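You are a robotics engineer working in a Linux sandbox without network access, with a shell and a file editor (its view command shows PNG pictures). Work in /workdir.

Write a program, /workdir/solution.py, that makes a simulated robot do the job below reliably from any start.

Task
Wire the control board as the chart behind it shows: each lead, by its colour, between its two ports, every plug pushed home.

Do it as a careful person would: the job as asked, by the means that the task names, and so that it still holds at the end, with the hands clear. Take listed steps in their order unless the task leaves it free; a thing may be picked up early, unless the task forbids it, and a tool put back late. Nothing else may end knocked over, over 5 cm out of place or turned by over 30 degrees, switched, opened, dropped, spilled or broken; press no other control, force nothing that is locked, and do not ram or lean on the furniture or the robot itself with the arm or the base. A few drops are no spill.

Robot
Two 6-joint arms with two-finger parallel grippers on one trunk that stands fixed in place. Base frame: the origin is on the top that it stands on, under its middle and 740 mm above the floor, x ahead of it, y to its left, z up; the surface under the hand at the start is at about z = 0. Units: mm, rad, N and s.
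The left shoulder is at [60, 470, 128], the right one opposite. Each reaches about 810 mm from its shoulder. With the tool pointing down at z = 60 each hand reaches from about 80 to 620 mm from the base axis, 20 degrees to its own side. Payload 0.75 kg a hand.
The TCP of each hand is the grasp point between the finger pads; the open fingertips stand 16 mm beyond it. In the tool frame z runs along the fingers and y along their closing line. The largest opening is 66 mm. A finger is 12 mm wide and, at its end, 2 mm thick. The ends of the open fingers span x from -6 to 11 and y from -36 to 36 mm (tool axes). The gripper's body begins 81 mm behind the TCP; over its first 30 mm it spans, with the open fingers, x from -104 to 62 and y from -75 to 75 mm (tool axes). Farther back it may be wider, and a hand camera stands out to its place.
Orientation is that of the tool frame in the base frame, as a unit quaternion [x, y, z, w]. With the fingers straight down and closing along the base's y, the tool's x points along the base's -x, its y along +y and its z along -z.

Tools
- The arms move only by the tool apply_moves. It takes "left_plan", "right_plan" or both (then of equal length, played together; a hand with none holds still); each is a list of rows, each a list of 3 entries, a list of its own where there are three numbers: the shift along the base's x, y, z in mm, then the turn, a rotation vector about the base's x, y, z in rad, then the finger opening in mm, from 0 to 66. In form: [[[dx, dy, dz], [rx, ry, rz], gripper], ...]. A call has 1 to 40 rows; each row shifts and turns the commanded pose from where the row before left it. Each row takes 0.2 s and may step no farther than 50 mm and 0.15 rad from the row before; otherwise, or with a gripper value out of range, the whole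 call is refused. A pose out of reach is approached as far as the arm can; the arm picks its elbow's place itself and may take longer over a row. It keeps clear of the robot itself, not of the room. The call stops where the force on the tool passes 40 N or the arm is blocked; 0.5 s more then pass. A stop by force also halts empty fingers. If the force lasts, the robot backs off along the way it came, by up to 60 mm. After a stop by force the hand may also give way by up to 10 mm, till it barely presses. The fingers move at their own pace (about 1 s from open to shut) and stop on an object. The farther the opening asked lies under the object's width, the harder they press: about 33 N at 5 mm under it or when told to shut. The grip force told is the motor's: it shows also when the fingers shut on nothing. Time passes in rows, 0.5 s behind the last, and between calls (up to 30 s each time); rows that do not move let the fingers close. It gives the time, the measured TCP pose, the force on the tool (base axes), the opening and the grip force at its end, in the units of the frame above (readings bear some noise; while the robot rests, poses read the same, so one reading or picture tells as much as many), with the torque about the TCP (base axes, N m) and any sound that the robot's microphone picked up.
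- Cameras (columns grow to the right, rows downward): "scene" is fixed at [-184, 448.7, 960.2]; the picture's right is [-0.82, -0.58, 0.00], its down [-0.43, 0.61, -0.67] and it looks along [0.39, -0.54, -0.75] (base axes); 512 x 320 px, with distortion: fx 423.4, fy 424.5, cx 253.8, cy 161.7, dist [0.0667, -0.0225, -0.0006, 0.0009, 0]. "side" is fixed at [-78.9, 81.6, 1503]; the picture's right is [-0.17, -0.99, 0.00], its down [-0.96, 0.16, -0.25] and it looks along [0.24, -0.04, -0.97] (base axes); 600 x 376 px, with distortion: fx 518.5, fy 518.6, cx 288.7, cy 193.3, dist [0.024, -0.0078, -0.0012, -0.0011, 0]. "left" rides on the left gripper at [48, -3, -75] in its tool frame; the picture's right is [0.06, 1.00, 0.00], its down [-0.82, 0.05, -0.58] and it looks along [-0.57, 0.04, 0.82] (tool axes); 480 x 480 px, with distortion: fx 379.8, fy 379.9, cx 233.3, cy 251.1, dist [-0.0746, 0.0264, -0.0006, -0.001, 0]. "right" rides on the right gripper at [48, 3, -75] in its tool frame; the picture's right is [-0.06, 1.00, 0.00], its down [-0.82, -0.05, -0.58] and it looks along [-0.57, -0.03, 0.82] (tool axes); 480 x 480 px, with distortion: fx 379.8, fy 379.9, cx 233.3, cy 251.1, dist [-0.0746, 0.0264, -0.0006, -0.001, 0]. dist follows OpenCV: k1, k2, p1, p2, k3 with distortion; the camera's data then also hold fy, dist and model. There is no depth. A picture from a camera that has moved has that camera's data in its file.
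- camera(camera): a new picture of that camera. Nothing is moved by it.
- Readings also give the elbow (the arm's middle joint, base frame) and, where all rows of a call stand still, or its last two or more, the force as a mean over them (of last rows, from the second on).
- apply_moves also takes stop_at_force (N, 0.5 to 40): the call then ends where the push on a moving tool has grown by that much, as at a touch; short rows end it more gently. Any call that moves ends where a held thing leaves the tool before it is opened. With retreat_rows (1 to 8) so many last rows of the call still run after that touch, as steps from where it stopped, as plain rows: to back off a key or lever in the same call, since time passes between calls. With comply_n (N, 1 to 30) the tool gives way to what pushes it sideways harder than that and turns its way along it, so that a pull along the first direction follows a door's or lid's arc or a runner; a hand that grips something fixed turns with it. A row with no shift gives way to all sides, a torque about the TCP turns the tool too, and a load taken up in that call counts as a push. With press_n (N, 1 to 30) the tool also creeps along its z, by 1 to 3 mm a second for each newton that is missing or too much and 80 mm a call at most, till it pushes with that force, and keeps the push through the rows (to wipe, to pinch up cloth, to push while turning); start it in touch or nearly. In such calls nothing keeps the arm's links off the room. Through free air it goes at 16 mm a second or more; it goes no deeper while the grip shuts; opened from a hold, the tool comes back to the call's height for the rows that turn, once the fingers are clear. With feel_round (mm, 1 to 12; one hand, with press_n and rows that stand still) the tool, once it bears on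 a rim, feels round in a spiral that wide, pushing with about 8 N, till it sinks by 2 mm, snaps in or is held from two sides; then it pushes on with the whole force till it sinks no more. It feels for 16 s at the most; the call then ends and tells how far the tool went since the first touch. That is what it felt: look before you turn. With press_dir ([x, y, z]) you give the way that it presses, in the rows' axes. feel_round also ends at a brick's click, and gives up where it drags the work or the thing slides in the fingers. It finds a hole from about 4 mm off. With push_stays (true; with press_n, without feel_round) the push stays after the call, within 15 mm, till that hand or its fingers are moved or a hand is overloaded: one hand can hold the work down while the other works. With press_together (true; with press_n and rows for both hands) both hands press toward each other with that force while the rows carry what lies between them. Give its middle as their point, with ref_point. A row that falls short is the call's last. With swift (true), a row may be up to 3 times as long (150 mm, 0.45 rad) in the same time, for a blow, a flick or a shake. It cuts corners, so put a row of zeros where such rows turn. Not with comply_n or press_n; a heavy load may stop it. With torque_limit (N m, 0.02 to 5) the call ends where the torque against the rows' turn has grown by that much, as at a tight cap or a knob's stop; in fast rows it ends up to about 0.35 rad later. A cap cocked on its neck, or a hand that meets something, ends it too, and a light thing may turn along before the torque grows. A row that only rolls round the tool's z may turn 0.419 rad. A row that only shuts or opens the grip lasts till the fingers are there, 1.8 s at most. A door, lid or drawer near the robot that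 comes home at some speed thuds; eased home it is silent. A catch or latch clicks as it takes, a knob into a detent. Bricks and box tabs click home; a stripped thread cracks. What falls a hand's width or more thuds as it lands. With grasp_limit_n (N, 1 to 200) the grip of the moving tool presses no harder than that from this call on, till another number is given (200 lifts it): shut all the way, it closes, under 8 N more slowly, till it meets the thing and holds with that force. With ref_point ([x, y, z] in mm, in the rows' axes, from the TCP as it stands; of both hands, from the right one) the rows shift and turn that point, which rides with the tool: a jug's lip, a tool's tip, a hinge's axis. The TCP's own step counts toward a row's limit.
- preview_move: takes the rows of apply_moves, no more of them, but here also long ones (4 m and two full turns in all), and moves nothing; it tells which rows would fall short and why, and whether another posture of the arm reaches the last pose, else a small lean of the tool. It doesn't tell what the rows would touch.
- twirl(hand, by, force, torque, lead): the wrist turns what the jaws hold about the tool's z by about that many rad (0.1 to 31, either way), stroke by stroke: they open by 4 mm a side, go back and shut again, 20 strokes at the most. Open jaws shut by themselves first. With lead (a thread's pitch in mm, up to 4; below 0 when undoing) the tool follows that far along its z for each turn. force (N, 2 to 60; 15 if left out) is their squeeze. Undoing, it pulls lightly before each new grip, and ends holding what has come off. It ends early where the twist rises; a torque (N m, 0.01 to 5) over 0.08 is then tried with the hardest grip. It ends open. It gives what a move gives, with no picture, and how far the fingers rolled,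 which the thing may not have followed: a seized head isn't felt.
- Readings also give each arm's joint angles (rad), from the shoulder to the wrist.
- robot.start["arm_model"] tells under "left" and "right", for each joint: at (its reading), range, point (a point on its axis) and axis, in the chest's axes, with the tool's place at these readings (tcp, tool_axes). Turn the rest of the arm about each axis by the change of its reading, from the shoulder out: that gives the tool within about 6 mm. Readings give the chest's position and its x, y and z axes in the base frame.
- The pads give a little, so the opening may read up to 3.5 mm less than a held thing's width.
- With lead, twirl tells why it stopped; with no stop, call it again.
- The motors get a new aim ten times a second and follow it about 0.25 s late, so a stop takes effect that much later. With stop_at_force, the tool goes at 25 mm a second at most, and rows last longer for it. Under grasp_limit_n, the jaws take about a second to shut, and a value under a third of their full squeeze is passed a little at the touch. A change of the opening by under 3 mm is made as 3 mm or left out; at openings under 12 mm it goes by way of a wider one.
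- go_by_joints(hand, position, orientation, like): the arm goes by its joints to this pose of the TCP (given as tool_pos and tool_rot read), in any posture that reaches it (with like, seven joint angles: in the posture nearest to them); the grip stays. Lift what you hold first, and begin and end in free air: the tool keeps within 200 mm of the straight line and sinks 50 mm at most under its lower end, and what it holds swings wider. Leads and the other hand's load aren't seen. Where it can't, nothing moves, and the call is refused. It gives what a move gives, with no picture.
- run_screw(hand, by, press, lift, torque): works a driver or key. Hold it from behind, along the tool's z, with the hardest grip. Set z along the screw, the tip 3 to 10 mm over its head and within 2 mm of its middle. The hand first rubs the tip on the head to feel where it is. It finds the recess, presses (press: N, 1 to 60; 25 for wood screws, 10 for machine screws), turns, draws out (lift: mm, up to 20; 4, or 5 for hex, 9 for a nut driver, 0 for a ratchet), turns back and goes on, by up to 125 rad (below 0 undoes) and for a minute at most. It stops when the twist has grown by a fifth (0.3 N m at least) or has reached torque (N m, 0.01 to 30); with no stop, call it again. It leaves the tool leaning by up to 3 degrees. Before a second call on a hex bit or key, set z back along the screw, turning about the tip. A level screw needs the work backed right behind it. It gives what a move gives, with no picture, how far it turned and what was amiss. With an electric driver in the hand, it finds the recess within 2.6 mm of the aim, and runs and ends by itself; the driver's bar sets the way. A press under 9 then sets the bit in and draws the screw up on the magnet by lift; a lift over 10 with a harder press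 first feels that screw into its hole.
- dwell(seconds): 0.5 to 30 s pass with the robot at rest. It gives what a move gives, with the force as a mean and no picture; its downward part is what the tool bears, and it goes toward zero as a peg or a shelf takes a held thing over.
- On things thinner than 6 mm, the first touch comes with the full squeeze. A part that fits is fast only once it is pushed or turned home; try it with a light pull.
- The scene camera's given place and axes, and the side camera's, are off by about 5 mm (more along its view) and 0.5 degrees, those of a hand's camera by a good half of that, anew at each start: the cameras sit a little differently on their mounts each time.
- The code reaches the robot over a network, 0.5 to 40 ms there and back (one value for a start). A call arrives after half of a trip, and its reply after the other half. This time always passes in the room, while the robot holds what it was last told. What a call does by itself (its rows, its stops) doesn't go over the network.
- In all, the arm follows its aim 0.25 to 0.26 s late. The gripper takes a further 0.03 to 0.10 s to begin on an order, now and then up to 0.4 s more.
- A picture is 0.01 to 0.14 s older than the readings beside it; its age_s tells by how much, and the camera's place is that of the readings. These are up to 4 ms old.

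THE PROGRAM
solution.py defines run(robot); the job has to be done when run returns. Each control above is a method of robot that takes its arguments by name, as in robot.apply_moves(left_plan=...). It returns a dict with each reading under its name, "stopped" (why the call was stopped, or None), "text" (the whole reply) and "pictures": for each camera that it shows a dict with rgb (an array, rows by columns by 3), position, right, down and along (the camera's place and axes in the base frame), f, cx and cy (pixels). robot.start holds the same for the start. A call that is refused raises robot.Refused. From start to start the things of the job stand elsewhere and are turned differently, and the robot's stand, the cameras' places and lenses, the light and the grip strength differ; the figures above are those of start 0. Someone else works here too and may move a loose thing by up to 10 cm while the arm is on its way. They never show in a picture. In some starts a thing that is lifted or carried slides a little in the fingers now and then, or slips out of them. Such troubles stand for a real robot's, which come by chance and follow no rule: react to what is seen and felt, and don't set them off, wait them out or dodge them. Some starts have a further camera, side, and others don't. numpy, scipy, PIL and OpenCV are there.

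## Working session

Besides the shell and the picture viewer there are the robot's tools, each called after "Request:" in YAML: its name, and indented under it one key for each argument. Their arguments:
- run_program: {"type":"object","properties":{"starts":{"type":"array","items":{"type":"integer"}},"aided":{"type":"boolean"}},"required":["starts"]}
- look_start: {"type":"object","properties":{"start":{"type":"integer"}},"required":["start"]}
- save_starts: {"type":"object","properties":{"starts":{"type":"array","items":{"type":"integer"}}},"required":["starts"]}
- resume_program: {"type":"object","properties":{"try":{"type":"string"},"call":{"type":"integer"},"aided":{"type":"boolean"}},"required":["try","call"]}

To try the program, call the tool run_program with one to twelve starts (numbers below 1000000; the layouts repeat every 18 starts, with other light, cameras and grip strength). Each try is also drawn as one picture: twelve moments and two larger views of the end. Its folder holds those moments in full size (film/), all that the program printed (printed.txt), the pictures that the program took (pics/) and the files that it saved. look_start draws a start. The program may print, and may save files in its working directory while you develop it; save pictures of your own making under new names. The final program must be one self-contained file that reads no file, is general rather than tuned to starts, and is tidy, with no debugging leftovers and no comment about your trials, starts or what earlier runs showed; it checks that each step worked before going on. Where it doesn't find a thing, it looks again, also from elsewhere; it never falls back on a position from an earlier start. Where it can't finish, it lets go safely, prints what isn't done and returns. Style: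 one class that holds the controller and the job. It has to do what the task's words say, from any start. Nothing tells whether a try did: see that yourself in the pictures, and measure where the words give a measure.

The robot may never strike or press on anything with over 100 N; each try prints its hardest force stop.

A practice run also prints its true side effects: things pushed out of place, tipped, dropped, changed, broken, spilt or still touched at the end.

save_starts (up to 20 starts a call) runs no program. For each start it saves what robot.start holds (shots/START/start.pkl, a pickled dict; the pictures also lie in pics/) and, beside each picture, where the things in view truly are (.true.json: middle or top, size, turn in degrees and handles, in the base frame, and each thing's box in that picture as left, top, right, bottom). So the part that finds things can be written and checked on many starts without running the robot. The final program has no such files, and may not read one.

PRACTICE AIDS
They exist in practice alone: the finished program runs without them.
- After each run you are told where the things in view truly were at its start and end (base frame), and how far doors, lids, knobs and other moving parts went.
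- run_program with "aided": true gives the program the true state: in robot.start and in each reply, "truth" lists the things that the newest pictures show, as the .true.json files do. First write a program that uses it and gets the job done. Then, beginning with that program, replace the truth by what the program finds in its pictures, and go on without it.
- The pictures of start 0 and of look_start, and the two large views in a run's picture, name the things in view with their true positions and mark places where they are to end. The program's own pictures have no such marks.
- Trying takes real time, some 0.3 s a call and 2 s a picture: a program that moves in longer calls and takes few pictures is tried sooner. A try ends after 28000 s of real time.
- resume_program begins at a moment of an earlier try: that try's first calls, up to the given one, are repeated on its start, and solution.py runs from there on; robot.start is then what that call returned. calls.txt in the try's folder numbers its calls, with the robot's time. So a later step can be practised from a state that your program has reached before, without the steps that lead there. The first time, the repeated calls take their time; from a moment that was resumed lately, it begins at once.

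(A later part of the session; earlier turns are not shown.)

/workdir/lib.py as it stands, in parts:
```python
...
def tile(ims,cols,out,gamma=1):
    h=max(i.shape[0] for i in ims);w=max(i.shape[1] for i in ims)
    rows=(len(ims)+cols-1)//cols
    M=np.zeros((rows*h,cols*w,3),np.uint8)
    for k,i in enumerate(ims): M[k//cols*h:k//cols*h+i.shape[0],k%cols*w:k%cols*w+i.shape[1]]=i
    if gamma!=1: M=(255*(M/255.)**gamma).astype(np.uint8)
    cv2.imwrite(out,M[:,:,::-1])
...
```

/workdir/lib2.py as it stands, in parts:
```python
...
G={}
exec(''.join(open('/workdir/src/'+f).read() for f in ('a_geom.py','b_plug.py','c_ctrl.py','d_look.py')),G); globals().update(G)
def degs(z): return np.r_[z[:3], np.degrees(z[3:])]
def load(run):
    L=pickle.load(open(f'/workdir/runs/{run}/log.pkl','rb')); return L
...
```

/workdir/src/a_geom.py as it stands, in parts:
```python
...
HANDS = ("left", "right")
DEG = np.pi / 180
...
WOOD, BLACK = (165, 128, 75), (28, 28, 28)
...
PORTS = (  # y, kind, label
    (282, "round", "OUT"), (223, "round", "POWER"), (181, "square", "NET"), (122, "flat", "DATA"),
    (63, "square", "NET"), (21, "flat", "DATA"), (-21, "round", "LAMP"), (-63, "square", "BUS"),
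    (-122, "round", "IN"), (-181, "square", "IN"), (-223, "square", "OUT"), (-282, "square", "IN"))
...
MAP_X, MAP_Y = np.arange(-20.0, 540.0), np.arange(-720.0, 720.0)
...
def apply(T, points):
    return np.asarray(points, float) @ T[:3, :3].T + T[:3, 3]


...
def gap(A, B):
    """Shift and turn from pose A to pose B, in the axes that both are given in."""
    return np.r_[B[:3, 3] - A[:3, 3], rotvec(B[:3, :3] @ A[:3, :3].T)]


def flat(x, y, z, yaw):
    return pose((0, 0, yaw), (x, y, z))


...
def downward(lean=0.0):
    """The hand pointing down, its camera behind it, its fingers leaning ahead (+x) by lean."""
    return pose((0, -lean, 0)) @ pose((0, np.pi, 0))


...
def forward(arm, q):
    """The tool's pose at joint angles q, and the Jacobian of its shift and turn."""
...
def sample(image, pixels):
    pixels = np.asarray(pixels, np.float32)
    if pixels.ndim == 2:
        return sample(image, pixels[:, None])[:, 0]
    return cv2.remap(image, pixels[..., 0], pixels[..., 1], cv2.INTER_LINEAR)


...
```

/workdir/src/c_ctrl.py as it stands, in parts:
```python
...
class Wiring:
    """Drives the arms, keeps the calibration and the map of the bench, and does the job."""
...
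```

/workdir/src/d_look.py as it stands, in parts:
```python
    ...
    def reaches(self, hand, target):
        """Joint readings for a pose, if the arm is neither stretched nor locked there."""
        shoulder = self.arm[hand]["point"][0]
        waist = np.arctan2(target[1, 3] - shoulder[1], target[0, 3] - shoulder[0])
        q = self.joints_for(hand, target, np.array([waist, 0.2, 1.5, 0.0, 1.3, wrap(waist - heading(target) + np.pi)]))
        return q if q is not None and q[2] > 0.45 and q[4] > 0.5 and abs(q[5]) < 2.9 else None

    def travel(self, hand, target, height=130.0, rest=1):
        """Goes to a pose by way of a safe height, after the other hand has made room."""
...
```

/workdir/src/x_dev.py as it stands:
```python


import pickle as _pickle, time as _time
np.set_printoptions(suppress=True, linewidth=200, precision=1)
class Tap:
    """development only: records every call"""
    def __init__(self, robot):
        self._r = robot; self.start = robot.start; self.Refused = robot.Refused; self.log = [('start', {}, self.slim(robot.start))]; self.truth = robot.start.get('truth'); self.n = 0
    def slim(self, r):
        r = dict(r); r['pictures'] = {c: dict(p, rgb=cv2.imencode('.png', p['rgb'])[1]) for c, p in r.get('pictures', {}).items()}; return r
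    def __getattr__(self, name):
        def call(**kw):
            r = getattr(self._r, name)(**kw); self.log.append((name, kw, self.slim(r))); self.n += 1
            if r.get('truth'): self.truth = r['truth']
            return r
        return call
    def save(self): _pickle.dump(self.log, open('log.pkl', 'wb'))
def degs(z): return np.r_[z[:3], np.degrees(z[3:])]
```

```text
start 10: the program ran to its end; ended at 127 s after 60 calls; force stops 0; side effects: none; picture: runs/006_start10/film.png
truly, at the start (base frame, mm): red lead middle [360.0, 182.0, 4.0]; red plug middle [350.0, 314.0, 6.0], turned 8.0 degrees; red plug middle [387.0, 55.0, 6.0], turned -173.0 degrees; blue lead middle [155.0, 58.0, 3.0]; blue plug middle [109.0, 181.0, 7.0], turned 18.0 degrees; blue plug middle [191.0, -71.0, 7.0], turned -162.0 degrees; white lead middle [372.0, 76.0, 3.0]; white plug middle [365.0, 206.0, 6.0], turned 3.0 degrees; white plug middle [378.0, -55.0, 6.0], turned -177.0 degrees; orange lead middle [314.0, -142.0, 3.0]; orange plug middle [285.0, -14.0, 6.0], turned 13.0 degrees; orange plug middle [343.0, -269.0, 6.0], turned -167.0 degrees; yellow lead middle [199.0, -90.0, 5.0]; yellow plug middle [146.0, 30.0, 7.0], turned 22.0 degrees; yellow plug middle [244.0, -216.0, 7.0], turned -158.0 degrees; green lead middle [281.0, -215.0, 3.0]
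truly, at the end (base frame, mm): red lead middle [360.0, 182.0, 4.0]; red plug middle [350.0, 314.0, 6.0], turned 8.0 degrees; red plug middle [387.0, 55.0, 6.0], turned -173.0 degrees; blue lead middle [155.0, 58.0, 3.0]; blue plug middle [109.0, 181.0, 7.0], turned 18.0 degrees; blue plug middle [191.0, -71.0, 7.0], turned -162.0 degrees; white lead middle [372.0, 76.0, 3.0]; white plug middle [365.0, 206.0, 6.0], turned 3.0 degrees; white plug middle [378.0, -55.0, 6.0], turned -177.0 degrees; orange lead middle [314.0, -142.0, 3.0]; orange plug middle [285.0, -14.0, 6.0], turned 13.0 degrees; orange plug middle [343.0, -269.0, 6.0], turned -167.0 degrees; yellow lead middle [199.0, -90.0, 5.0]; yellow plug middle [146.0, 30.0, 7.0], turned 22.0 degrees; yellow plug middle [244.0, -216.0, 7.0], turned -158.0 degrees; green lead middle [281.0, -215.0, 3.0]
 reg right 24 [413.5 -34.3   0. ] 3.0 [-0.   0.1  0.1 -0.  -0.  -0. ]
found right [413.5 -34.3   0.    0.1]
 reg right 23 [416.  -36.2   0. ] 1.5 [-0.1  0.1  0.  -0.  -0.  -0.1]
 reg right 22 [418.8 -37.2   0. ] 0.4 [-0.1  0.1 -0.  -0.1 -0.  -0.1]
 reg right 27 [418.4 -36.5   0. ] 0.5 [-0.1 -0.1 -0.2 -0.   0.   0.1]
 reg right 19 [417.1 -36.    0. ] 0.8 [ 0.   0.   0.2 -0.   0.1  0. ]
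 reg right 18 [417.9 -36.    0. ] 0.7 [-0.2  0.3  0.1  0.  -0.  -0.1]
 reg right 12 [418.1 -36.2   0. ] 0.6 [ 0.1  0.5 -0.  -0.  -0.   0. ]
 reg right 24 [418.5 -36.1   0.1] 0.5 [ 0.  -0.1 -0.1 -0.1  0.   0.1]
calib right True [ 0.1 -0.1  0.4  1.  -1.2  2.2] [-2.9  0.5  3.2  0.   0.2  0. ] [ 1.5 -1.5 -1.1  0.  -0.1 -0. ]
 reg left 23 [418.3 -36.3   0.1] 0.5 [0.1 0.1 0.  0.  0.  0. ]
 reg left 13 [418.6 -36.8   0.1] 0.4 [-0.1  0.3  0.1 -0.   0.  -0.1]
 reg left 22 [419.7 -37.8   0.1] 0.3 [ 0.  -0.1 -0.1  0.  -0.   0. ]
 reg left 23 [419.3 -37.4   0.1] 0.4 [ 0.1 -0.1  0.1  0.1 -0.   0. ]
 reg left 21 [419.8 -37.7   0.1] 0.2 [-0.3  0.2 -0.   0.1  0.  -0. ]
 reg left 10 [419.7 -37.7   0.1] 0.3 [-0.5 -0.1 -0.1  0.1 -0.  -0.1]
 reg left 15 [419.4 -37.7   0.1] 0.4 [-0.   0.4 -0.   0.   0.  -0.2]
calib left True [-0.9 -0.2  0.6  1.7  0.4 -1.3] [-3.3  0.1  2.6 -0.  -0.1  0. ] [ 0.5 -3.9 -2.4 -0.   0.2  0.1]
[327.1 336.7   0.1] True
[167.1 335.8   0.1] True
[168.  185.8   0.1] True
[328.  186.7   0.1] True
[328.9  36.8   0.1] True
[168.9  35.8   0.1] False
[ 169.9 -114.2    0.1] True
[ 329.9 -113.2    0.1] True
[ 330.8 -263.2    0.1] True
[ 170.8 -264.2    0.1] True
[ 171.7 -414.2    0.1] True
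[ 331.7 -413.2    0.1] True
t 127.3

start 11: the program ran to its end; ended at 131 s after 61 calls; force stops 0; side effects: none; picture: runs/006_start11/film.png
truly, at the start (base frame, mm): red lead middle [309.0, 215.0, 3.0]; red plug middle [338.0, 342.0, 6.0], turned -13.0 degrees; red plug middle [281.0, 87.0, 6.0], turned 167.0 degrees; blue lead middle [185.0, 112.0, 3.0]; blue plug middle [178.0, 244.0, 7.0], turned 3.0 degrees; blue plug middle [192.0, -21.0, 7.0], turned -177.0 degrees; white lead middle [371.0, 195.0, 3.0]; white plug middle [373.0, 326.0, 6.0], turned -1.0 degrees; white plug middle [368.0, 65.0, 6.0], turned 179.0 degrees; orange lead middle [351.0, -194.0, 3.0]; orange plug middle [336.0, -64.0, 6.0], turned 7.0 degrees; orange plug middle [367.0, -324.0, 6.0], turned -173.0 degrees; yellow lead middle [227.0, -98.0, 3.0]; yellow plug middle [242.0, 34.0, 7.0], turned -7.0 degrees; yellow plug middle [211.0, -230.0, 7.0], turned 173.0 degrees; green lead middle [245.0, -178.0, 3.0]
truly, at the end (base frame, mm): red lead middle [309.0, 215.0, 3.0]; red plug middle [338.0, 342.0, 6.0], turned -13.0 degrees; red plug middle [281.0, 87.0, 6.0], turned 167.0 degrees; blue lead middle [185.0, 112.0, 3.0]; blue plug middle [178.0, 244.0, 7.0], turned 3.0 degrees; blue plug middle [192.0, -21.0, 7.0], turned -177.0 degrees; white lead middle [371.0, 195.0, 3.0]; white plug middle [373.0, 326.0, 6.0], turned -1.0 degrees; white plug middle [368.0, 65.0, 6.0], turned 179.0 degrees; orange lead middle [351.0, -194.0, 3.0]; orange plug middle [336.0, -64.0, 6.0], turned 7.0 degrees; orange plug middle [367.0, -324.0, 6.0], turned -173.0 degrees; yellow lead middle [227.0, -98.0, 3.0]; yellow plug middle [242.0, 34.0, 7.0],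 turned -7.0 degrees; yellow plug middle [211.0, -230.0, 7.0], turned 173.0 degrees; green lead middle [245.0, -178.0, 3.0]
 reg right 22 [432.4   1.5   0. ] -5.7 [-0.2  0.   1.1  0.  -0.1 -0. ]
found right [432.4   1.5   0.   -0.1]
 reg right 19 [423.2   3.8   0. ] -2.4 [-0.   0.6  0.3 -0.1  0.1 -0.2]
 reg right 20 [424.5  -3.2   0.1] -2.4 [-0.2  0.6  0.3  0.   0.  -0.1]
 reg right 27 [424.7  -2.1   0.1] -2.3 [-0.  -0.1  0.2 -0.   0.  -0.1]
 reg right 11 [420.9  -1.9   0.1] -1.6 [ 0.3 -0.1  0.4 -0.   0.1 -0.2]
 reg right 23 [420.4  -0.5   0.1] -1.5 [ 0.5 -0.4 -0.3  0.  -0.  -0.1]
 reg right 12 [420.  -0.   0.] -1.4 [-0.1 -0.4 -0.2  0.1 -0.  -0.1]
 reg right 0 [420.  -0.   0.] -1.4 [-0.1 -0.4 -0.2  0.1 -0.  -0.1]
calib right True [ 0.1 -0.5  0.8 -2.7  1.4 -4.2] [-3.4 -0.8  5.2  0.   0.  -0.1] [-1.5 -4.2  4.3 -0.1 -0.1 -0. ]
 reg left 22 [419.9   1.1   0.1] -1.3 [-0.  -0.3 -0.3 -0.  -0.  -0.1]
 reg left 22 [420.9   0.8   0.1] -1.5 [ 0.1  0.1 -0.  -0.  -0.1 -0.1]
 reg left 24 [420.2   2.    0.1] -1.4 [-0.3 -0.2  0.2 -0.1  0.   0.1]
 reg left 18 [419.4   2.6   0.1] -1.3 [-0.4 -0.4  0.   0.   0.   0.1]
 reg left 25 [418.4   3.7   0.1] -1.2 [-0.2 -0.1 -0.4  0.  -0.2 -0. ]
 reg left 11 [418.4   3.7   0.1] -1.2 [-0.2  0.  -0.1 -0.  -0.   0. ]
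 reg left 22 [417.7   4.2   0.1] -1.1 [ 0.2  0.4 -0.  -0.1  0.  -0.1]
calib left True [ 1.7 -0.   0.4 -2.4 -2.7  0.3] [-2.2 -0.7  4.1 -0.2 -0.4 -0. ] [-0.9 -2.3 -5.  -0.2  0.  -0. ]
[334.9 380.8   0.1] True
[174.9 383.9   0.1] True
[172.  233.9   0.1] True
[332.  230.8   0.1] True
[329.1  80.9   0.1] True
[169.2  83.9   0.1] True
[166.3 -66.    0.1] True
[326.3 -69.1   0.1] True
[ 323.4 -219.1    0.1] True
[ 163.4 -216.     0.1] True
[ 160.5 -366.     0.1] True
[ 320.5 -369.     0.1] True
t 130.6
```

```bash
cd /workdir; cat >> lib2.py <<'E'
def mapimg(m,x0=-340,x1=60,y0=-470,y1=430):
    B=flat(*m['state'][:4]); xs=np.arange(x1,x0,-1.); ys=np.arange(y1,y0,-1.)
    P=apply(B,np.stack([*np.meshgrid(xs,ys,indexing='ij'),np.zeros((len(xs),len(ys)))],-1))
    px=np.stack([P[...,1]-MAP_Y[0],P[...,0]-MAP_X[0]],-1)
    im=np.clip(np.exp(m['tone'].astype(np.float32))*np.array(WOOD),0,255); im[~np.isfinite(m['slant'])]=0
    return sample(im,px).astype(np.uint8)
E
python3 - <<'E'
import os; os.chdir('/workdir')
import sys; sys.path.insert(0,'.')
from lib2 import *
ims=[]
for s in range(12):
    im=mapimg(pickle.load(open(f'runs/006_start{s}/map.pkl','rb'))); cv2.putText(im,str(s),(5,30),0,1,(255,255,255),2)
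    for y,k,_ in PORTS: cv2.circle(im,(430-y,60),3,(0,255,255),-1)
    ims.append(cv2.resize(im,None,fx=.7,fy=.7,interpolation=cv2.INTER_AREA))
tile(ims,3,'v/a.png')
E
```

```text
(no output)
```

View /workdir/v/a.png

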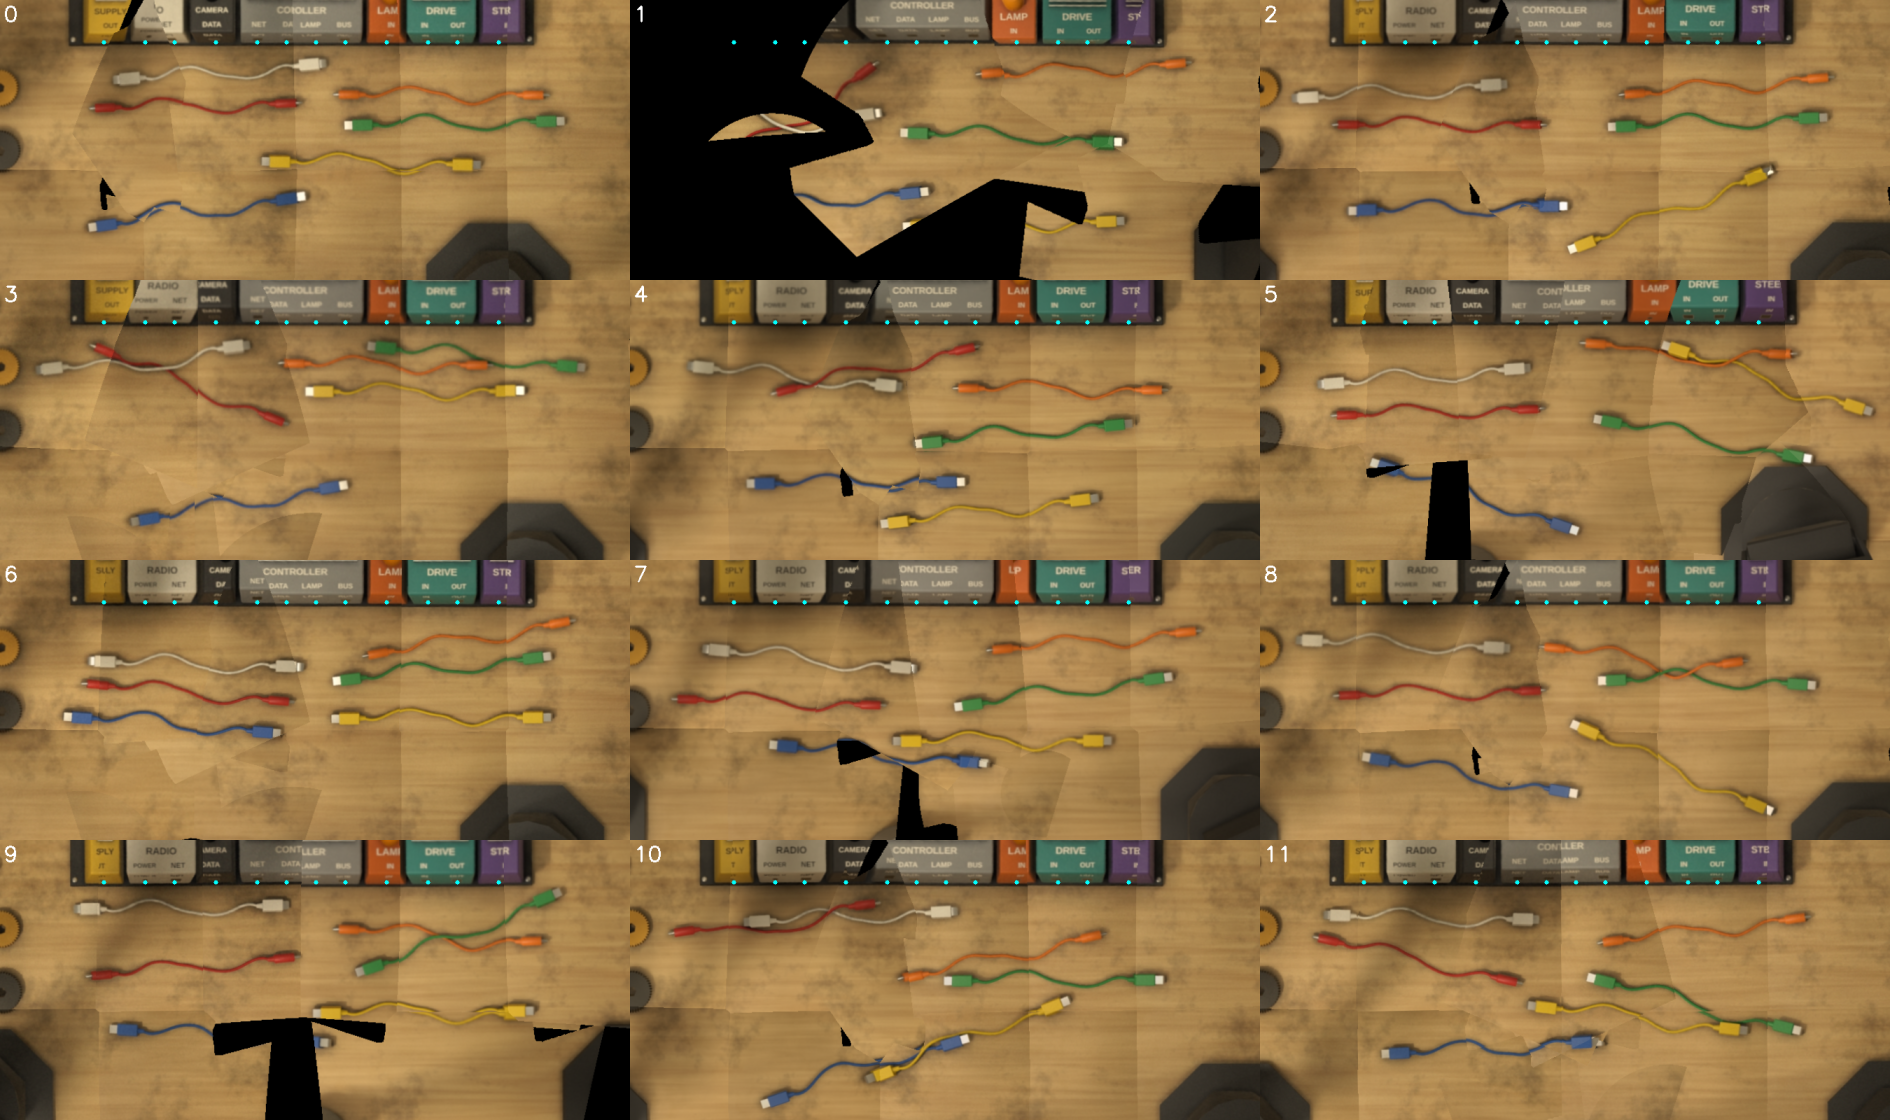

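```bash
cd /workdir; python3 - <<'E'
import sys; sys.path.insert(0,'.')
from lib2 import *
L=load('006_start1')
for i,(n,k,r) in enumerate(L):
    if n=='apply_moves' and i>20:
        h='left' if 'left_plan' in k else 'right'
        print(i,h,len(k[h+'_plan']),np.array(r[h+'_tool_pos']),np.array(r[h+'_joint angles']),r['stopped'])
print(L[-2][2]['text'])
E
```

```text
21 right 17 [ 228.9 -249.9  151.6] [ 1.32 -0.36  0.    2.32 -0.65  1.11  1.58] stopped in row 14 (right hand): the arm was blocked (upper arm on something outside); the commanded pose is now the measured one
22 left 19 [277.9 177.8 171.4] [0.89 0.08 0.   1.67 0.07 1.46 0.89] None
24 left 11 [278.7 189.9 124.9] [ 1.01  0.03  0.    1.9  -0.2   1.2   1.52] None
26 left 15 [283.  180.2 134.5] [ 0.93  0.01  0.    1.88 -0.03  1.17  0.5 ] None
28 left 9 [317.  248.1  78.9] [ 0.77 -0.08  0.    2.22 -0.14  0.75  0.23] None
30 left 20 [331.9 135.   85.6] [ 0.92  0.31  0.    1.63 -0.06  1.18  1.39] None
32 left 13 [340.4 190.1  55.1] [ 0.88  0.18  0.    1.96 -0.25  0.86  0.93] None
34 left 17 [221.8 234.9 110.6] [ 1.34 -0.27  0.    2.38 -0.68  0.97  1.61] None
36 left 23 [221.1 236.7 127.9] [ 1.34 -0.3   0.    2.34 -0.64  1.04  1.56] None
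38 left 20 [220.9 236.5 128.6] [ 1.34 -0.3   0.    2.34 -0.64  1.04  1.55] None
40 left 16 [220.6 236.2 129. ] [ 1.34 -0.3   0.    2.34 -0.64  1.04  1.55] None
42 left 19 [220.6 235.9 129.4] [ 1.34 -0.3   0.    2.33 -0.64  1.04  1.55] None
44 left 30 [220.6 235.7 129.7] [ 1.34 -0.3   0.    2.33 -0.64  1.04  1.55] None
46 right 19 [ 218.2 -243.   150.9] [ 1.32 -0.36  0.    2.3  -0.58  1.11  1.41] None
48 left 25 [220.9 235.8 130.5] [ 1.34 -0.3   0.    2.33 -0.64  1.04  1.55] None
49 right 32 [248.8 -58.2 299. ] [1.12 0.48 0.   0.63 0.04 2.07 0.68] None
51 right 18 [ 326.6 -158.9  244.6] [0.78 0.45 0.   0.93 0.2  2.12 1.01] None
53 right 19 [ 139.8 -267.1  185.6] [ 0.99 -0.27  0.    2.05  0.23  1.66  1.19] None
55 right 10 [ 147.7 -294.6  194.9] [ 0.92 -0.39  0.    2.1   0.19  1.66  1.06] stopped in row 5 (right hand): the arm was blocked (upper arm on something outside); the commanded pose is now the measured one
56 right 10 [ 144.  -297.9  195.7] [ 0.92 -0.39  0.    2.1   0.19  1.69  1.02] stopped in row 3 (right hand): the arm was blocked (upper arm on something outside); the commanded pose is now the measured one
57 right 13 [ 145.6 -303.7  193.9] [ 0.92 -0.39  0.    2.11  0.17  1.7   0.96] stopped in row 3 (right hand): the arm was blocked (upper arm on something outside); the commanded pose is now the measured one
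58 right 19 [ 147.6 -306.9  192.8] [ 0.92 -0.39  0.    2.11  0.15  1.7   0.96] stopped in row 3 (right hand): the arm was blocked (upper arm on something outside); the commanded pose is now the measured one
59 right 13 [ 295.1 -364.1  239.8] [ 0.41 -0.14  0.    1.72  0.01  1.86  0.47] None
t: 111.3
left_tool_pos: [220.7, 235.4, 131.4]
left_tool_rot: [0.046, 0.959, 0.003, 0.28]
left_force: [-1.1, 0.1, -0.8]
left_mean force: [-0.03, 0.08, 0.07]
left_torque: [-0.03, 0.0, -0.03]
left_gripper_width: 66.0
left_grip_force: 0.0
left_joint angles: [1.342, -0.302, 0.0, 2.33, -0.639, 1.049, 1.553]
left_elbow: [52.9, 501.1, 432.0]
right_tool_pos: [295.1, -364.1, 239.8]
right_tool_rot: [0.03, 0.988, -0.059, -0.137]
right_force: [-4.2, -0.5, -2.7]
right_mean force: [-4.53, -1.53, -2.94]
right_torque: [0.09, -0.14, -0.02]
right_gripper_width: 66.0
right_grip_force: 0.0
right_joint angles: [0.414, -0.141, 0.0, 1.721, 0.012, 1.861, 0.475]
right_elbow: [75.0, -463.0, 433.0]
right joints allow a turn about the tool's z of: [2.443, -3.491]
the right upper arm leant on something, up to 8 N
chest position: [0.2, -0.1, 128.0]
chest axes: [[1.0, 0.0, 0.0], [0.0, 1.0, 0.0], [0.0, 0.0, 1.0]]
hardest press of base, trunk or arm so far: 50 N
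stops so far: 5
```

```bash
cd /workdir; python3 - <<'E'
import sys; sys.path.insert(0,'.')
from lib2 import *
L=load('006_start1')
keys=set(L[21][2].keys()); print(keys)
for i in (21,34,36,38,55):
    print(i,[l for l in L[i][2]['text'].split('\n') if not l.startswith(('left_','right_','chest','t:'))])
print(L[0][2]['arm_model']['left']['axis'])
for s in range(12):
    L=load(f'006_start{s}')
    print(s,set(l[:100] for n,k,r in L[1:] for l in r['text'].split('\n') if n=='apply_moves' and not l.startswith(('left_','right_','chest','t:','left joints allow','right joints allow','stops so far: 0'))))
E
```

```text
{'t', 'stopped', 'right_elbow', 'right_tool_pos', 'left_force', 'right_tool_rot', 'left_elbow', 'left_tool_pos', 'right_grip_force', 'pictures', 'chest position', 'chest axes', 'right_joint angles', 'left_tool_rot', "right joints allow a turn about the tool's z of", 'right_gripper_width', 'left_torque', 'truth', 'left_grip_force', 'right_torque', 'right_force', 'text', 'right hand out of reach, approached as far as the arm can', 'stopped in row 14 (right hand)', 'hardest press of base, trunk or arm so far', 'left_gripper_width', 'stops so far', 'left_joint angles', 'the right upper arm leant on something, up to 41 N'}
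21 ["right hand out of reach, approached as far as the arm can: row 13 (row 13: the arm would meet the robot's body; short by 9.0 mm and 0.035 rad)", "right joints allow a turn about the tool's z of: [1.396, -4.538]", 'the right upper arm leant on something, up to 41 N', 'hardest press of base, trunk or arm so far: 40 N', 'stops so far: 1', 'stopped in row 14 (right hand): the arm was blocked (upper arm on something outside); the commanded pose is now the measured one']
34 ["left joints allow a turn about the tool's z of: [4.538, -1.396]", 'hardest press of base, trunk or arm so far: 40 N', 'stops so far: 1']
36 ["left hand out of reach, approached as far as the arm can: row 1 (row 1: the arm would meet the robot's body; short by 11.0 mm and 0.017 rad)", "left joints allow a turn about the tool's z of: [0.0, -1.396]", 'hardest press of base, trunk or arm so far: 40 N', 'stops so far: 1']
38 ["left hand out of reach, approached as far as the arm can: row 1 (row 1: the arm would meet the robot's body; short by 21.0 mm and 0.052 rad)", "left joints allow a turn about the tool's z of: [0.0, -1.396]", 'hardest press of base, trunk or arm so far: 40 N', 'stops so far: 1']
55 ["right joints allow a turn about the tool's z of: [1.92, -4.014]", 'the right upper arm leant on something, up to 37 N', 'hardest press of base, trunk or arm so far: 41 N', 'stops so far: 2', 'stopped in row 5 (right hand): the arm was blocked (upper arm on something outside); the commanded pose is now the measured one']
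[[0.0, 0.0, -1.0], [0.7539, 0.657, 0.0], [0.0, 0.0, 0.0], [0.7539, 0.657, 0.0], [-0.634, 0.7275, -0.2622], [0.754, 0.6569, -0.0005], [0.0072, -0.0075, 0.9999]]
0 set()
1 {'stops so far: 1', 'the right upper arm leant on something, up to 34 N', 'stops so far: 5', 'hardest press of base, trunk or arm so far: 50 N', 'the right upper arm leant on something, up to 51 N', 'stopped in row 5 (right hand): the arm was blocked (upper arm on something outside); the commanded p', 'hardest press of base, trunk or arm so far: 40 N', 'stops so far: 4', 'the right upper arm leant on something, up to 40 N', 'stopped in row 3 (right hand): the arm was blocked (upper arm on something outside); the commanded p', 'right hand out of reach, approached as far as the arm can: row 13 (row 13: the arm would meet the ro', 'right hand out of reach, approached as far as the arm can: row 3 (row 3: the arm would meet the robo', 'the right upper arm leant on something, up to 46 N', 'the right upper arm leant on something, up to 8 N', 'stops so far: 3', 'hardest press of base, trunk or arm so far: 46 N', 'hardest press of base, trunk or arm so far: 41 N', 'the right upper arm leant on something, up to 41 N', 'the right upper arm leant on something, up to 37 N', 'stops so far: 2', 'stopped in row 14 (right hand): the arm was blocked (upper arm on something outside); the commanded ', 'left hand out of reach, approached as far as the arm can: row 1 (row 1: the arm would meet the robot'}
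2 set()
3 set()
4 set()
5 {'right hand out of reach, approached as far as the arm can: row 26 (row 26: the arm would meet the ro', 'left hand out of reach, approached as far as the arm can: row 14 (row 14: the arm would meet the rob', 'right hand out of reach, approached as far as the arm can: row 13 (row 13: the arm would meet the ro'}
6 set()
7 {'right hand out of reach, approached as far as the arm can: row 24 (row 24: the arm would meet the ro'}
8 set()
9 {'hardest press of base, trunk or arm so far: 35 N', 'the right upper arm leant on something, up to 15 N', 'hardest press of base, trunk or arm so far: 55 N', 'stopped in row 7 (right hand): the arm was blocked (upper arm on something outside); the commanded p', 'stops so far: 2', 'the right upper arm leant on something, up to 35 N', 'stopped in row 3 (right hand): the arm was blocked (upper arm on something outside); the commanded p', 'stops so far: 1', 'stopped in row 4 (right hand): the arm was blocked (upper arm on something outside); the commanded p', 'the right upper arm leant on something, up to 52 N', 'the right upper arm leant on something, up to 53 N', 'stops so far: 3', 'stops so far: 4', 'the right upper arm leant on something, up to 13 N', 'hardest press of base, trunk or arm so far: 59 N', 'the right upper arm leant on something, up to 59 N', 'stops so far: 5'}
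10 set()
11 {'the right upper arm leant on something, up to 4 N'}
```

View /workdir/runs/006_start1/film.png

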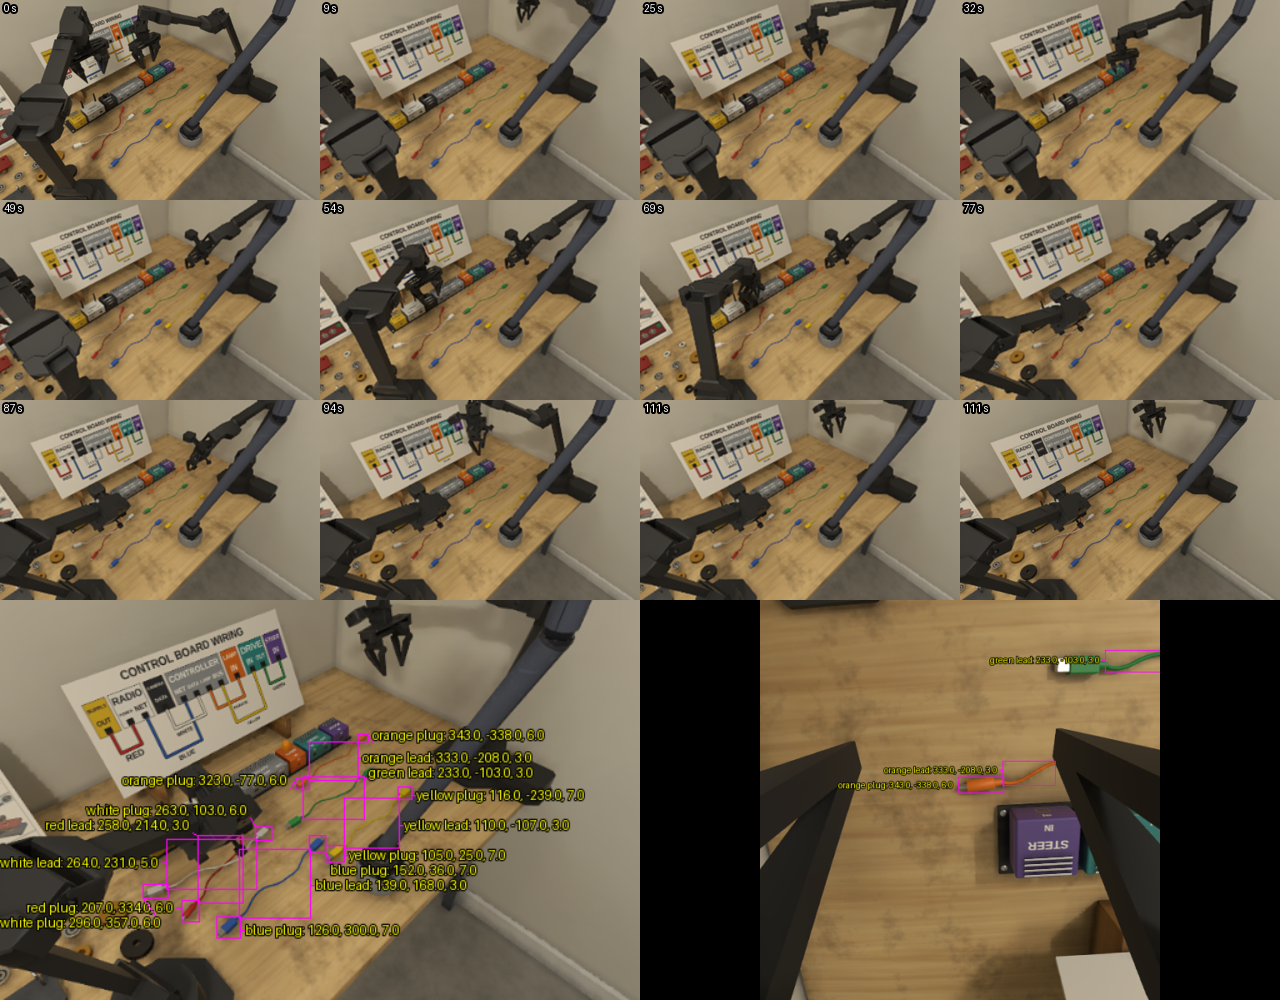

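```bash
cd /workdir; python3 - <<'E'
import sys; sys.path.insert(0,'.')
from lib2 import *
for s in (1,9,11,5,7):
    L=load(f'006_start{s}')
    print(s,'start elbow',L[0][2]['right_elbow'])
    for i,(n,k,r) in enumerate(L):
        if n=='apply_moves':
            h='left' if 'left_plan' in k else 'right'
            t=[l[:200] for l in r['text'].split('\n') if 'leant' in l or 'out of reach' in l]
            if t or (h=='right' and r['right_elbow'][1]<-480): print('  ',i,h,r[h+'_tool_pos'],r[h+'_elbow'],np.array(r[h+'_joint angles'])[[0,1,3,4,5,6]],[x.split(': ',1)[-1][-75:] for x in t])
L=load('006_start1')
for i in (36,38,48): print(np.array([r[0]+r[1] for r in L[i][1]['left_plan'][:3]]))
E
```

```text
1 start elbow [159.0, -276.8, 344.0]
   11 right [281.0, -290.6, 126.2] [45.1, -485.0, 433.0] [ 0.76 -0.27  2.21 -0.13  1.07  0.4 ] []
   21 right [228.9, -249.9, 151.6] [47.0, -519.1, 429.9] [ 1.32 -0.36  2.32 -0.65  1.11  1.58] ["row 13: the arm would meet the robot's body; short by 9.0 mm and 0.035 rad)", 'the right upper arm leant on something, up to 41 N']
   36 left [221.1, 236.7, 127.9] [53.0, 501.0, 431.8] [ 1.34 -0.3   2.34 -0.64  1.04  1.56] ["row 1: the arm would meet the robot's body; short by 11.0 mm and 0.017 rad)"]
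   38 left [220.9, 236.5, 128.6] [53.0, 501.0, 431.8] [ 1.34 -0.3   2.34 -0.64  1.04  1.55] ["row 1: the arm would meet the robot's body; short by 21.0 mm and 0.052 rad)"]
   40 left [220.6, 236.2, 129.0] [53.0, 501.0, 431.8] [ 1.34 -0.3   2.34 -0.64  1.04  1.55] ["row 1: the arm would meet the robot's body; short by 10.0 mm and 0.035 rad)"]
   42 left [220.6, 235.9, 129.4] [53.1, 502.1, 432.1] [ 1.34 -0.3   2.33 -0.64  1.04  1.55] ["(row 1: the arm would meet the robot's body; short by 18.0 mm and 0.07 rad)"]
   44 left [220.6, 235.7, 129.7] [53.1, 502.1, 432.1] [ 1.34 -0.3   2.33 -0.64  1.04  1.55] ["row 1: the arm would meet the robot's body; short by 27.0 mm and 0.087 rad)"]
   46 right [218.2, -243.0, 150.9] [48.0, -519.0, 430.1] [ 1.32 -0.36  2.3  -0.58  1.11  1.41] ["(row 3: the arm would meet the robot's body; short by 9.0 mm and 0.087 rad)", 'the right upper arm leant on something, up to 34 N']
   48 left [220.9, 235.8, 130.5] [53.1, 502.1, 432.1] [ 1.34 -0.3   2.33 -0.64  1.04  1.55] ["row 1: the arm would meet the robot's body; short by 38.0 mm and 0.087 rad)", 'the right upper arm leant on something, up to 41 N']
   53 right [139.8, -267.1, 185.6] [48.0, -488.9, 433.0] [ 0.99 -0.27  2.05  0.23  1.66  1.19] []
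   55 right [147.7, -294.6, 194.9] [24.0, -517.0, 428.0] [ 0.92 -0.39  2.1   0.19  1.66  1.06] ['the right upper arm leant on something, up to 37 N']
   56 right [144.0, -297.9, 195.7] [24.0, -517.0, 428.0] [ 0.92 -0.39  2.1   0.19  1.69  1.02] ['the right upper arm leant on something, up to 46 N']
   57 right [145.6, -303.7, 193.9] [24.0, -517.0, 428.0] [ 0.92 -0.39  2.11  0.17  1.7   0.96] ['the right upper arm leant on something, up to 51 N']
   58 right [147.6, -306.9, 192.8] [24.0, -517.0, 428.0] [ 0.92 -0.39  2.11  0.15  1.7   0.96] ['the right upper arm leant on something, up to 40 N']
   59 right [295.1, -364.1, 239.8] [75.0, -463.0, 433.0] [ 0.41 -0.14  1.72  0.01  1.86  0.47] ['the right upper arm leant on something, up to 8 N']
9 start elbow [161.1, -340.0, 386.0]
   21 right [222.7, -263.1, 116.2] [49.1, -509.1, 431.1] [ 1.31 -0.33  2.4  -0.64  1.05  1.64] []
   48 right [218.0, -261.4, 138.6] [46.1, -523.0, 429.2] [ 1.31 -0.38  2.35 -0.58  1.12  1.51] ['the right upper arm leant on something, up to 35 N']
   49 right [296.6, -60.6, 241.7] [197.1, -278.1, 323.0] [0.95 0.68 0.52 0.27 2.15 1.1 ] ['the right upper arm leant on something, up to 15 N']
   55 right [148.3, -307.0, 242.8] [19.1, -515.1, 428.0] [ 0.84 -0.4   1.96  0.23  1.87  0.88] ['the right upper arm leant on something, up to 59 N']
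   56 right [145.6, -309.5, 237.6] [20.8, -515.0, 428.2] [ 0.85 -0.39  1.98  0.22  1.87  0.83] ['the right upper arm leant on something, up to 52 N']
   57 right [146.5, -313.6, 235.2] [20.8, -515.0, 428.2] [ 0.85 -0.39  1.99  0.2   1.88  0.78] ['the right upper arm leant on something, up to 53 N']
   58 right [146.6, -317.4, 233.3] [20.8, -515.0, 428.2] [ 0.85 -0.39  2.    0.19  1.89  0.76] ['the right upper arm leant on something, up to 59 N']
   59 right [292.3, -361.7, 251.4] [79.2, -463.0, 433.2] [ 0.37 -0.13  1.68  0.1   1.92  0.4 ] ['the right upper arm leant on something, up to 13 N']
11 start elbow [155.0, -347.0, 390.9]
   21 right [249.2, -263.8, 111.1] [43.0, -506.0, 431.0] [ 1.14 -0.33  2.4  -0.56  0.91  1.57] []
   58 right [170.4, -349.5, 260.6] [-21.0, -521.0, 417.9] [ 0.56 -0.52  1.98  0.23  1.9   0.68] []
   60 right [335.9, -353.7, 246.3] [111.1, -454.0, 428.9] [ 0.3  -0.02  1.57  0.16  1.88  0.4 ] ['the right upper arm leant on something, up to 4 N']
5 start elbow [72.1, -461.0, 433.9]
   11 right [286.2, -271.7, 138.9] [46.1, -484.2, 432.9] [ 0.77 -0.26  2.17 -0.08  1.05  0.37] []
   21 right [216.8, -237.2, 142.8] [50.0, -511.1, 431.1] [ 1.33 -0.33  2.3  -0.59  1.09  1.57] ["row 13: the arm would meet the robot's body; short by 9.0 mm and 0.035 rad)"]
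   36 left [222.8, 172.9, 133.4] [68.0, 435.0, 432.0] [ 1.33 -0.08  2.06 -0.51  1.12  1.6 ] ["row 14: the arm would meet the robot's body; short by 4.0 mm and 0.017 rad)"]
   47 right [123.7, -198.4, 210.9] [42.9, -542.0, 424.9] [ 1.34 -0.44  2.08  0.01  1.23  0.13] ["ow 26: the arm would meet the robot's body; short by 12.0 mm and 0.052 rad)"]
   49 right [122.3, -202.6, 250.2] [53.0, -486.9, 433.0] [ 1.17 -0.26  1.79  0.24  1.66  1.28] []
   55 right [153.4, -341.5, 227.9] [-23.9, -541.9, 413.0] [ 0.7  -0.57  2.11  0.19  1.77  0.77] []
   57 right [105.6, -469.0, 244.2] [-109.0, -516.0, 378.8] [ 0.27 -0.81  2.21 -0.07  2.13  0.22] []
7 start elbow [134.9, -405.0, 417.0]
   11 right [276.5, -265.5, 132.4] [47.9, -481.0, 433.0] [ 0.78 -0.25  2.17 -0.04  1.06  0.36] []
   21 right [212.1, -241.1, 111.3] [54.0, -494.1, 433.0] [ 1.33 -0.28  2.36 -0.59  1.02  1.65] []
   49 right [120.1, -210.6, 236.0] [48.0, -516.9, 429.9] [ 1.33 -0.36  1.91  0.01  1.51 -0.  ] ["row 24: the arm would meet the robot's body; short by 4.0 mm and 0.017 rad)"]
   55 right [129.1, -269.3, 253.0] [25.0, -521.2, 428.0] [ 0.97 -0.4   1.92  0.29  1.78  1.01] []
   57 right [136.4, -406.0, 250.4] [-75.0, -529.2, 395.8] [ 0.41 -0.7   2.12  0.15  1.99  0.44] []
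[[ 0.21 -1.66 38.21 -0.04 -0.01  0.01]
 [10.33  9.22 -4.89  0.07  0.03  0.04]
 [ 8.39  9.28  3.96  0.04  0.03  0.03]]
[[ -8.34   0.72  18.38  -0.03  -0.03  -0.02]
 [-10.06   4.91  11.79  -0.06   0.03  -0.02]
 [-10.33   4.43  12.04  -0.06   0.03  -0.02]]
[[  4.24 -38.23   3.5    0.08   0.02   0.01]
 [  1.9  -12.8   -2.22   0.06   0.04   0.1 ]
 [  3.29 -12.39  -2.89   0.06   0.04   0.1 ]]
```

```bash
cd /workdir; python3 - <<'E'
import sys; sys.path.insert(0,'.')
from lib2 import *
ims=[]
for s in (0,2,7,11):
    m=pickle.load(open(f'runs/006_start{s}/map.pkl','rb'))
    im=mapimg(m,-440,150,-700,700); cv2.putText(im,str(s)+str(m['state'][:2].round()),(5,30),0,1,(255,255,255),2)
    for y in range(-700,701,100): cv2.putText(im,str(y),(700-y,580),0,.6,(255,255,0),2); cv2.line(im,(700-y,560),(700-y,590),(255,255,0))
    ims.append(cv2.resize(im,None,fx=.6,fy=.6,interpolation=cv2.INTER_AREA))
tile(ims,2,'v/a.png')
E
cat > src/e3.py <<'E'
def job(tap):
    w=Wiring(tap); f=open('out.txt','w')
    for h in HANDS: w.travel(h,flat(350,400*(1 if h=='left' else -1),260,0)@downward())
    def probe(h,qs):
        before=forward(w.arm[h],w.aim[h])[0]; rows=[]
        for q in qs:
            after=forward(w.arm[h],q)[0]; st=gap(before,after); before=after; rows.append([st[:3].tolist(),st[3:].tolist(),66.])
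        r=tap.preview_move(**{h+'_plan':rows}); return r
    import re
    for h in HANDS:
      s=1 if h=='left' else -1
      for rad in (200,280,360,440,520):
        for z in (20,200):
          for yaw in (0,90,-90):
            ws=np.arange(0.9,1.85,.03); qs=[]
            q=w.reaches(h,flat(60+rad*np.cos(.9),s*(470-rad*np.sin(.9)),z,(yaw-90+50)*DEG*-s)@downward())
            if q is None: continue
            for x in ws: qs.append(np.r_[x,q[1:]])
            r=probe(h,[w.aim[h]+(qs[0]-w.aim[h])*u for u in (.25,.5,.75)]+qs)
            m=re.search(r'row (\d+)',r['text']); print(h,rad,z,yaw,ws[int(m.group(1))-4].round(2) if m else None,r['text'][:150].replace('\n',' | ') if yaw==0 and z==20 else '',file=f)
    print(r,file=f)
def run(robot):
    tap=Tap(robot)
    try: job(tap)
    finally: tap.save()
E
cat src/a_geom.py src/b_plug.py src/c_ctrl.py src/d_look.py src/x_dev.py src/e3.py > solution.py
```

```text
(no output)
```

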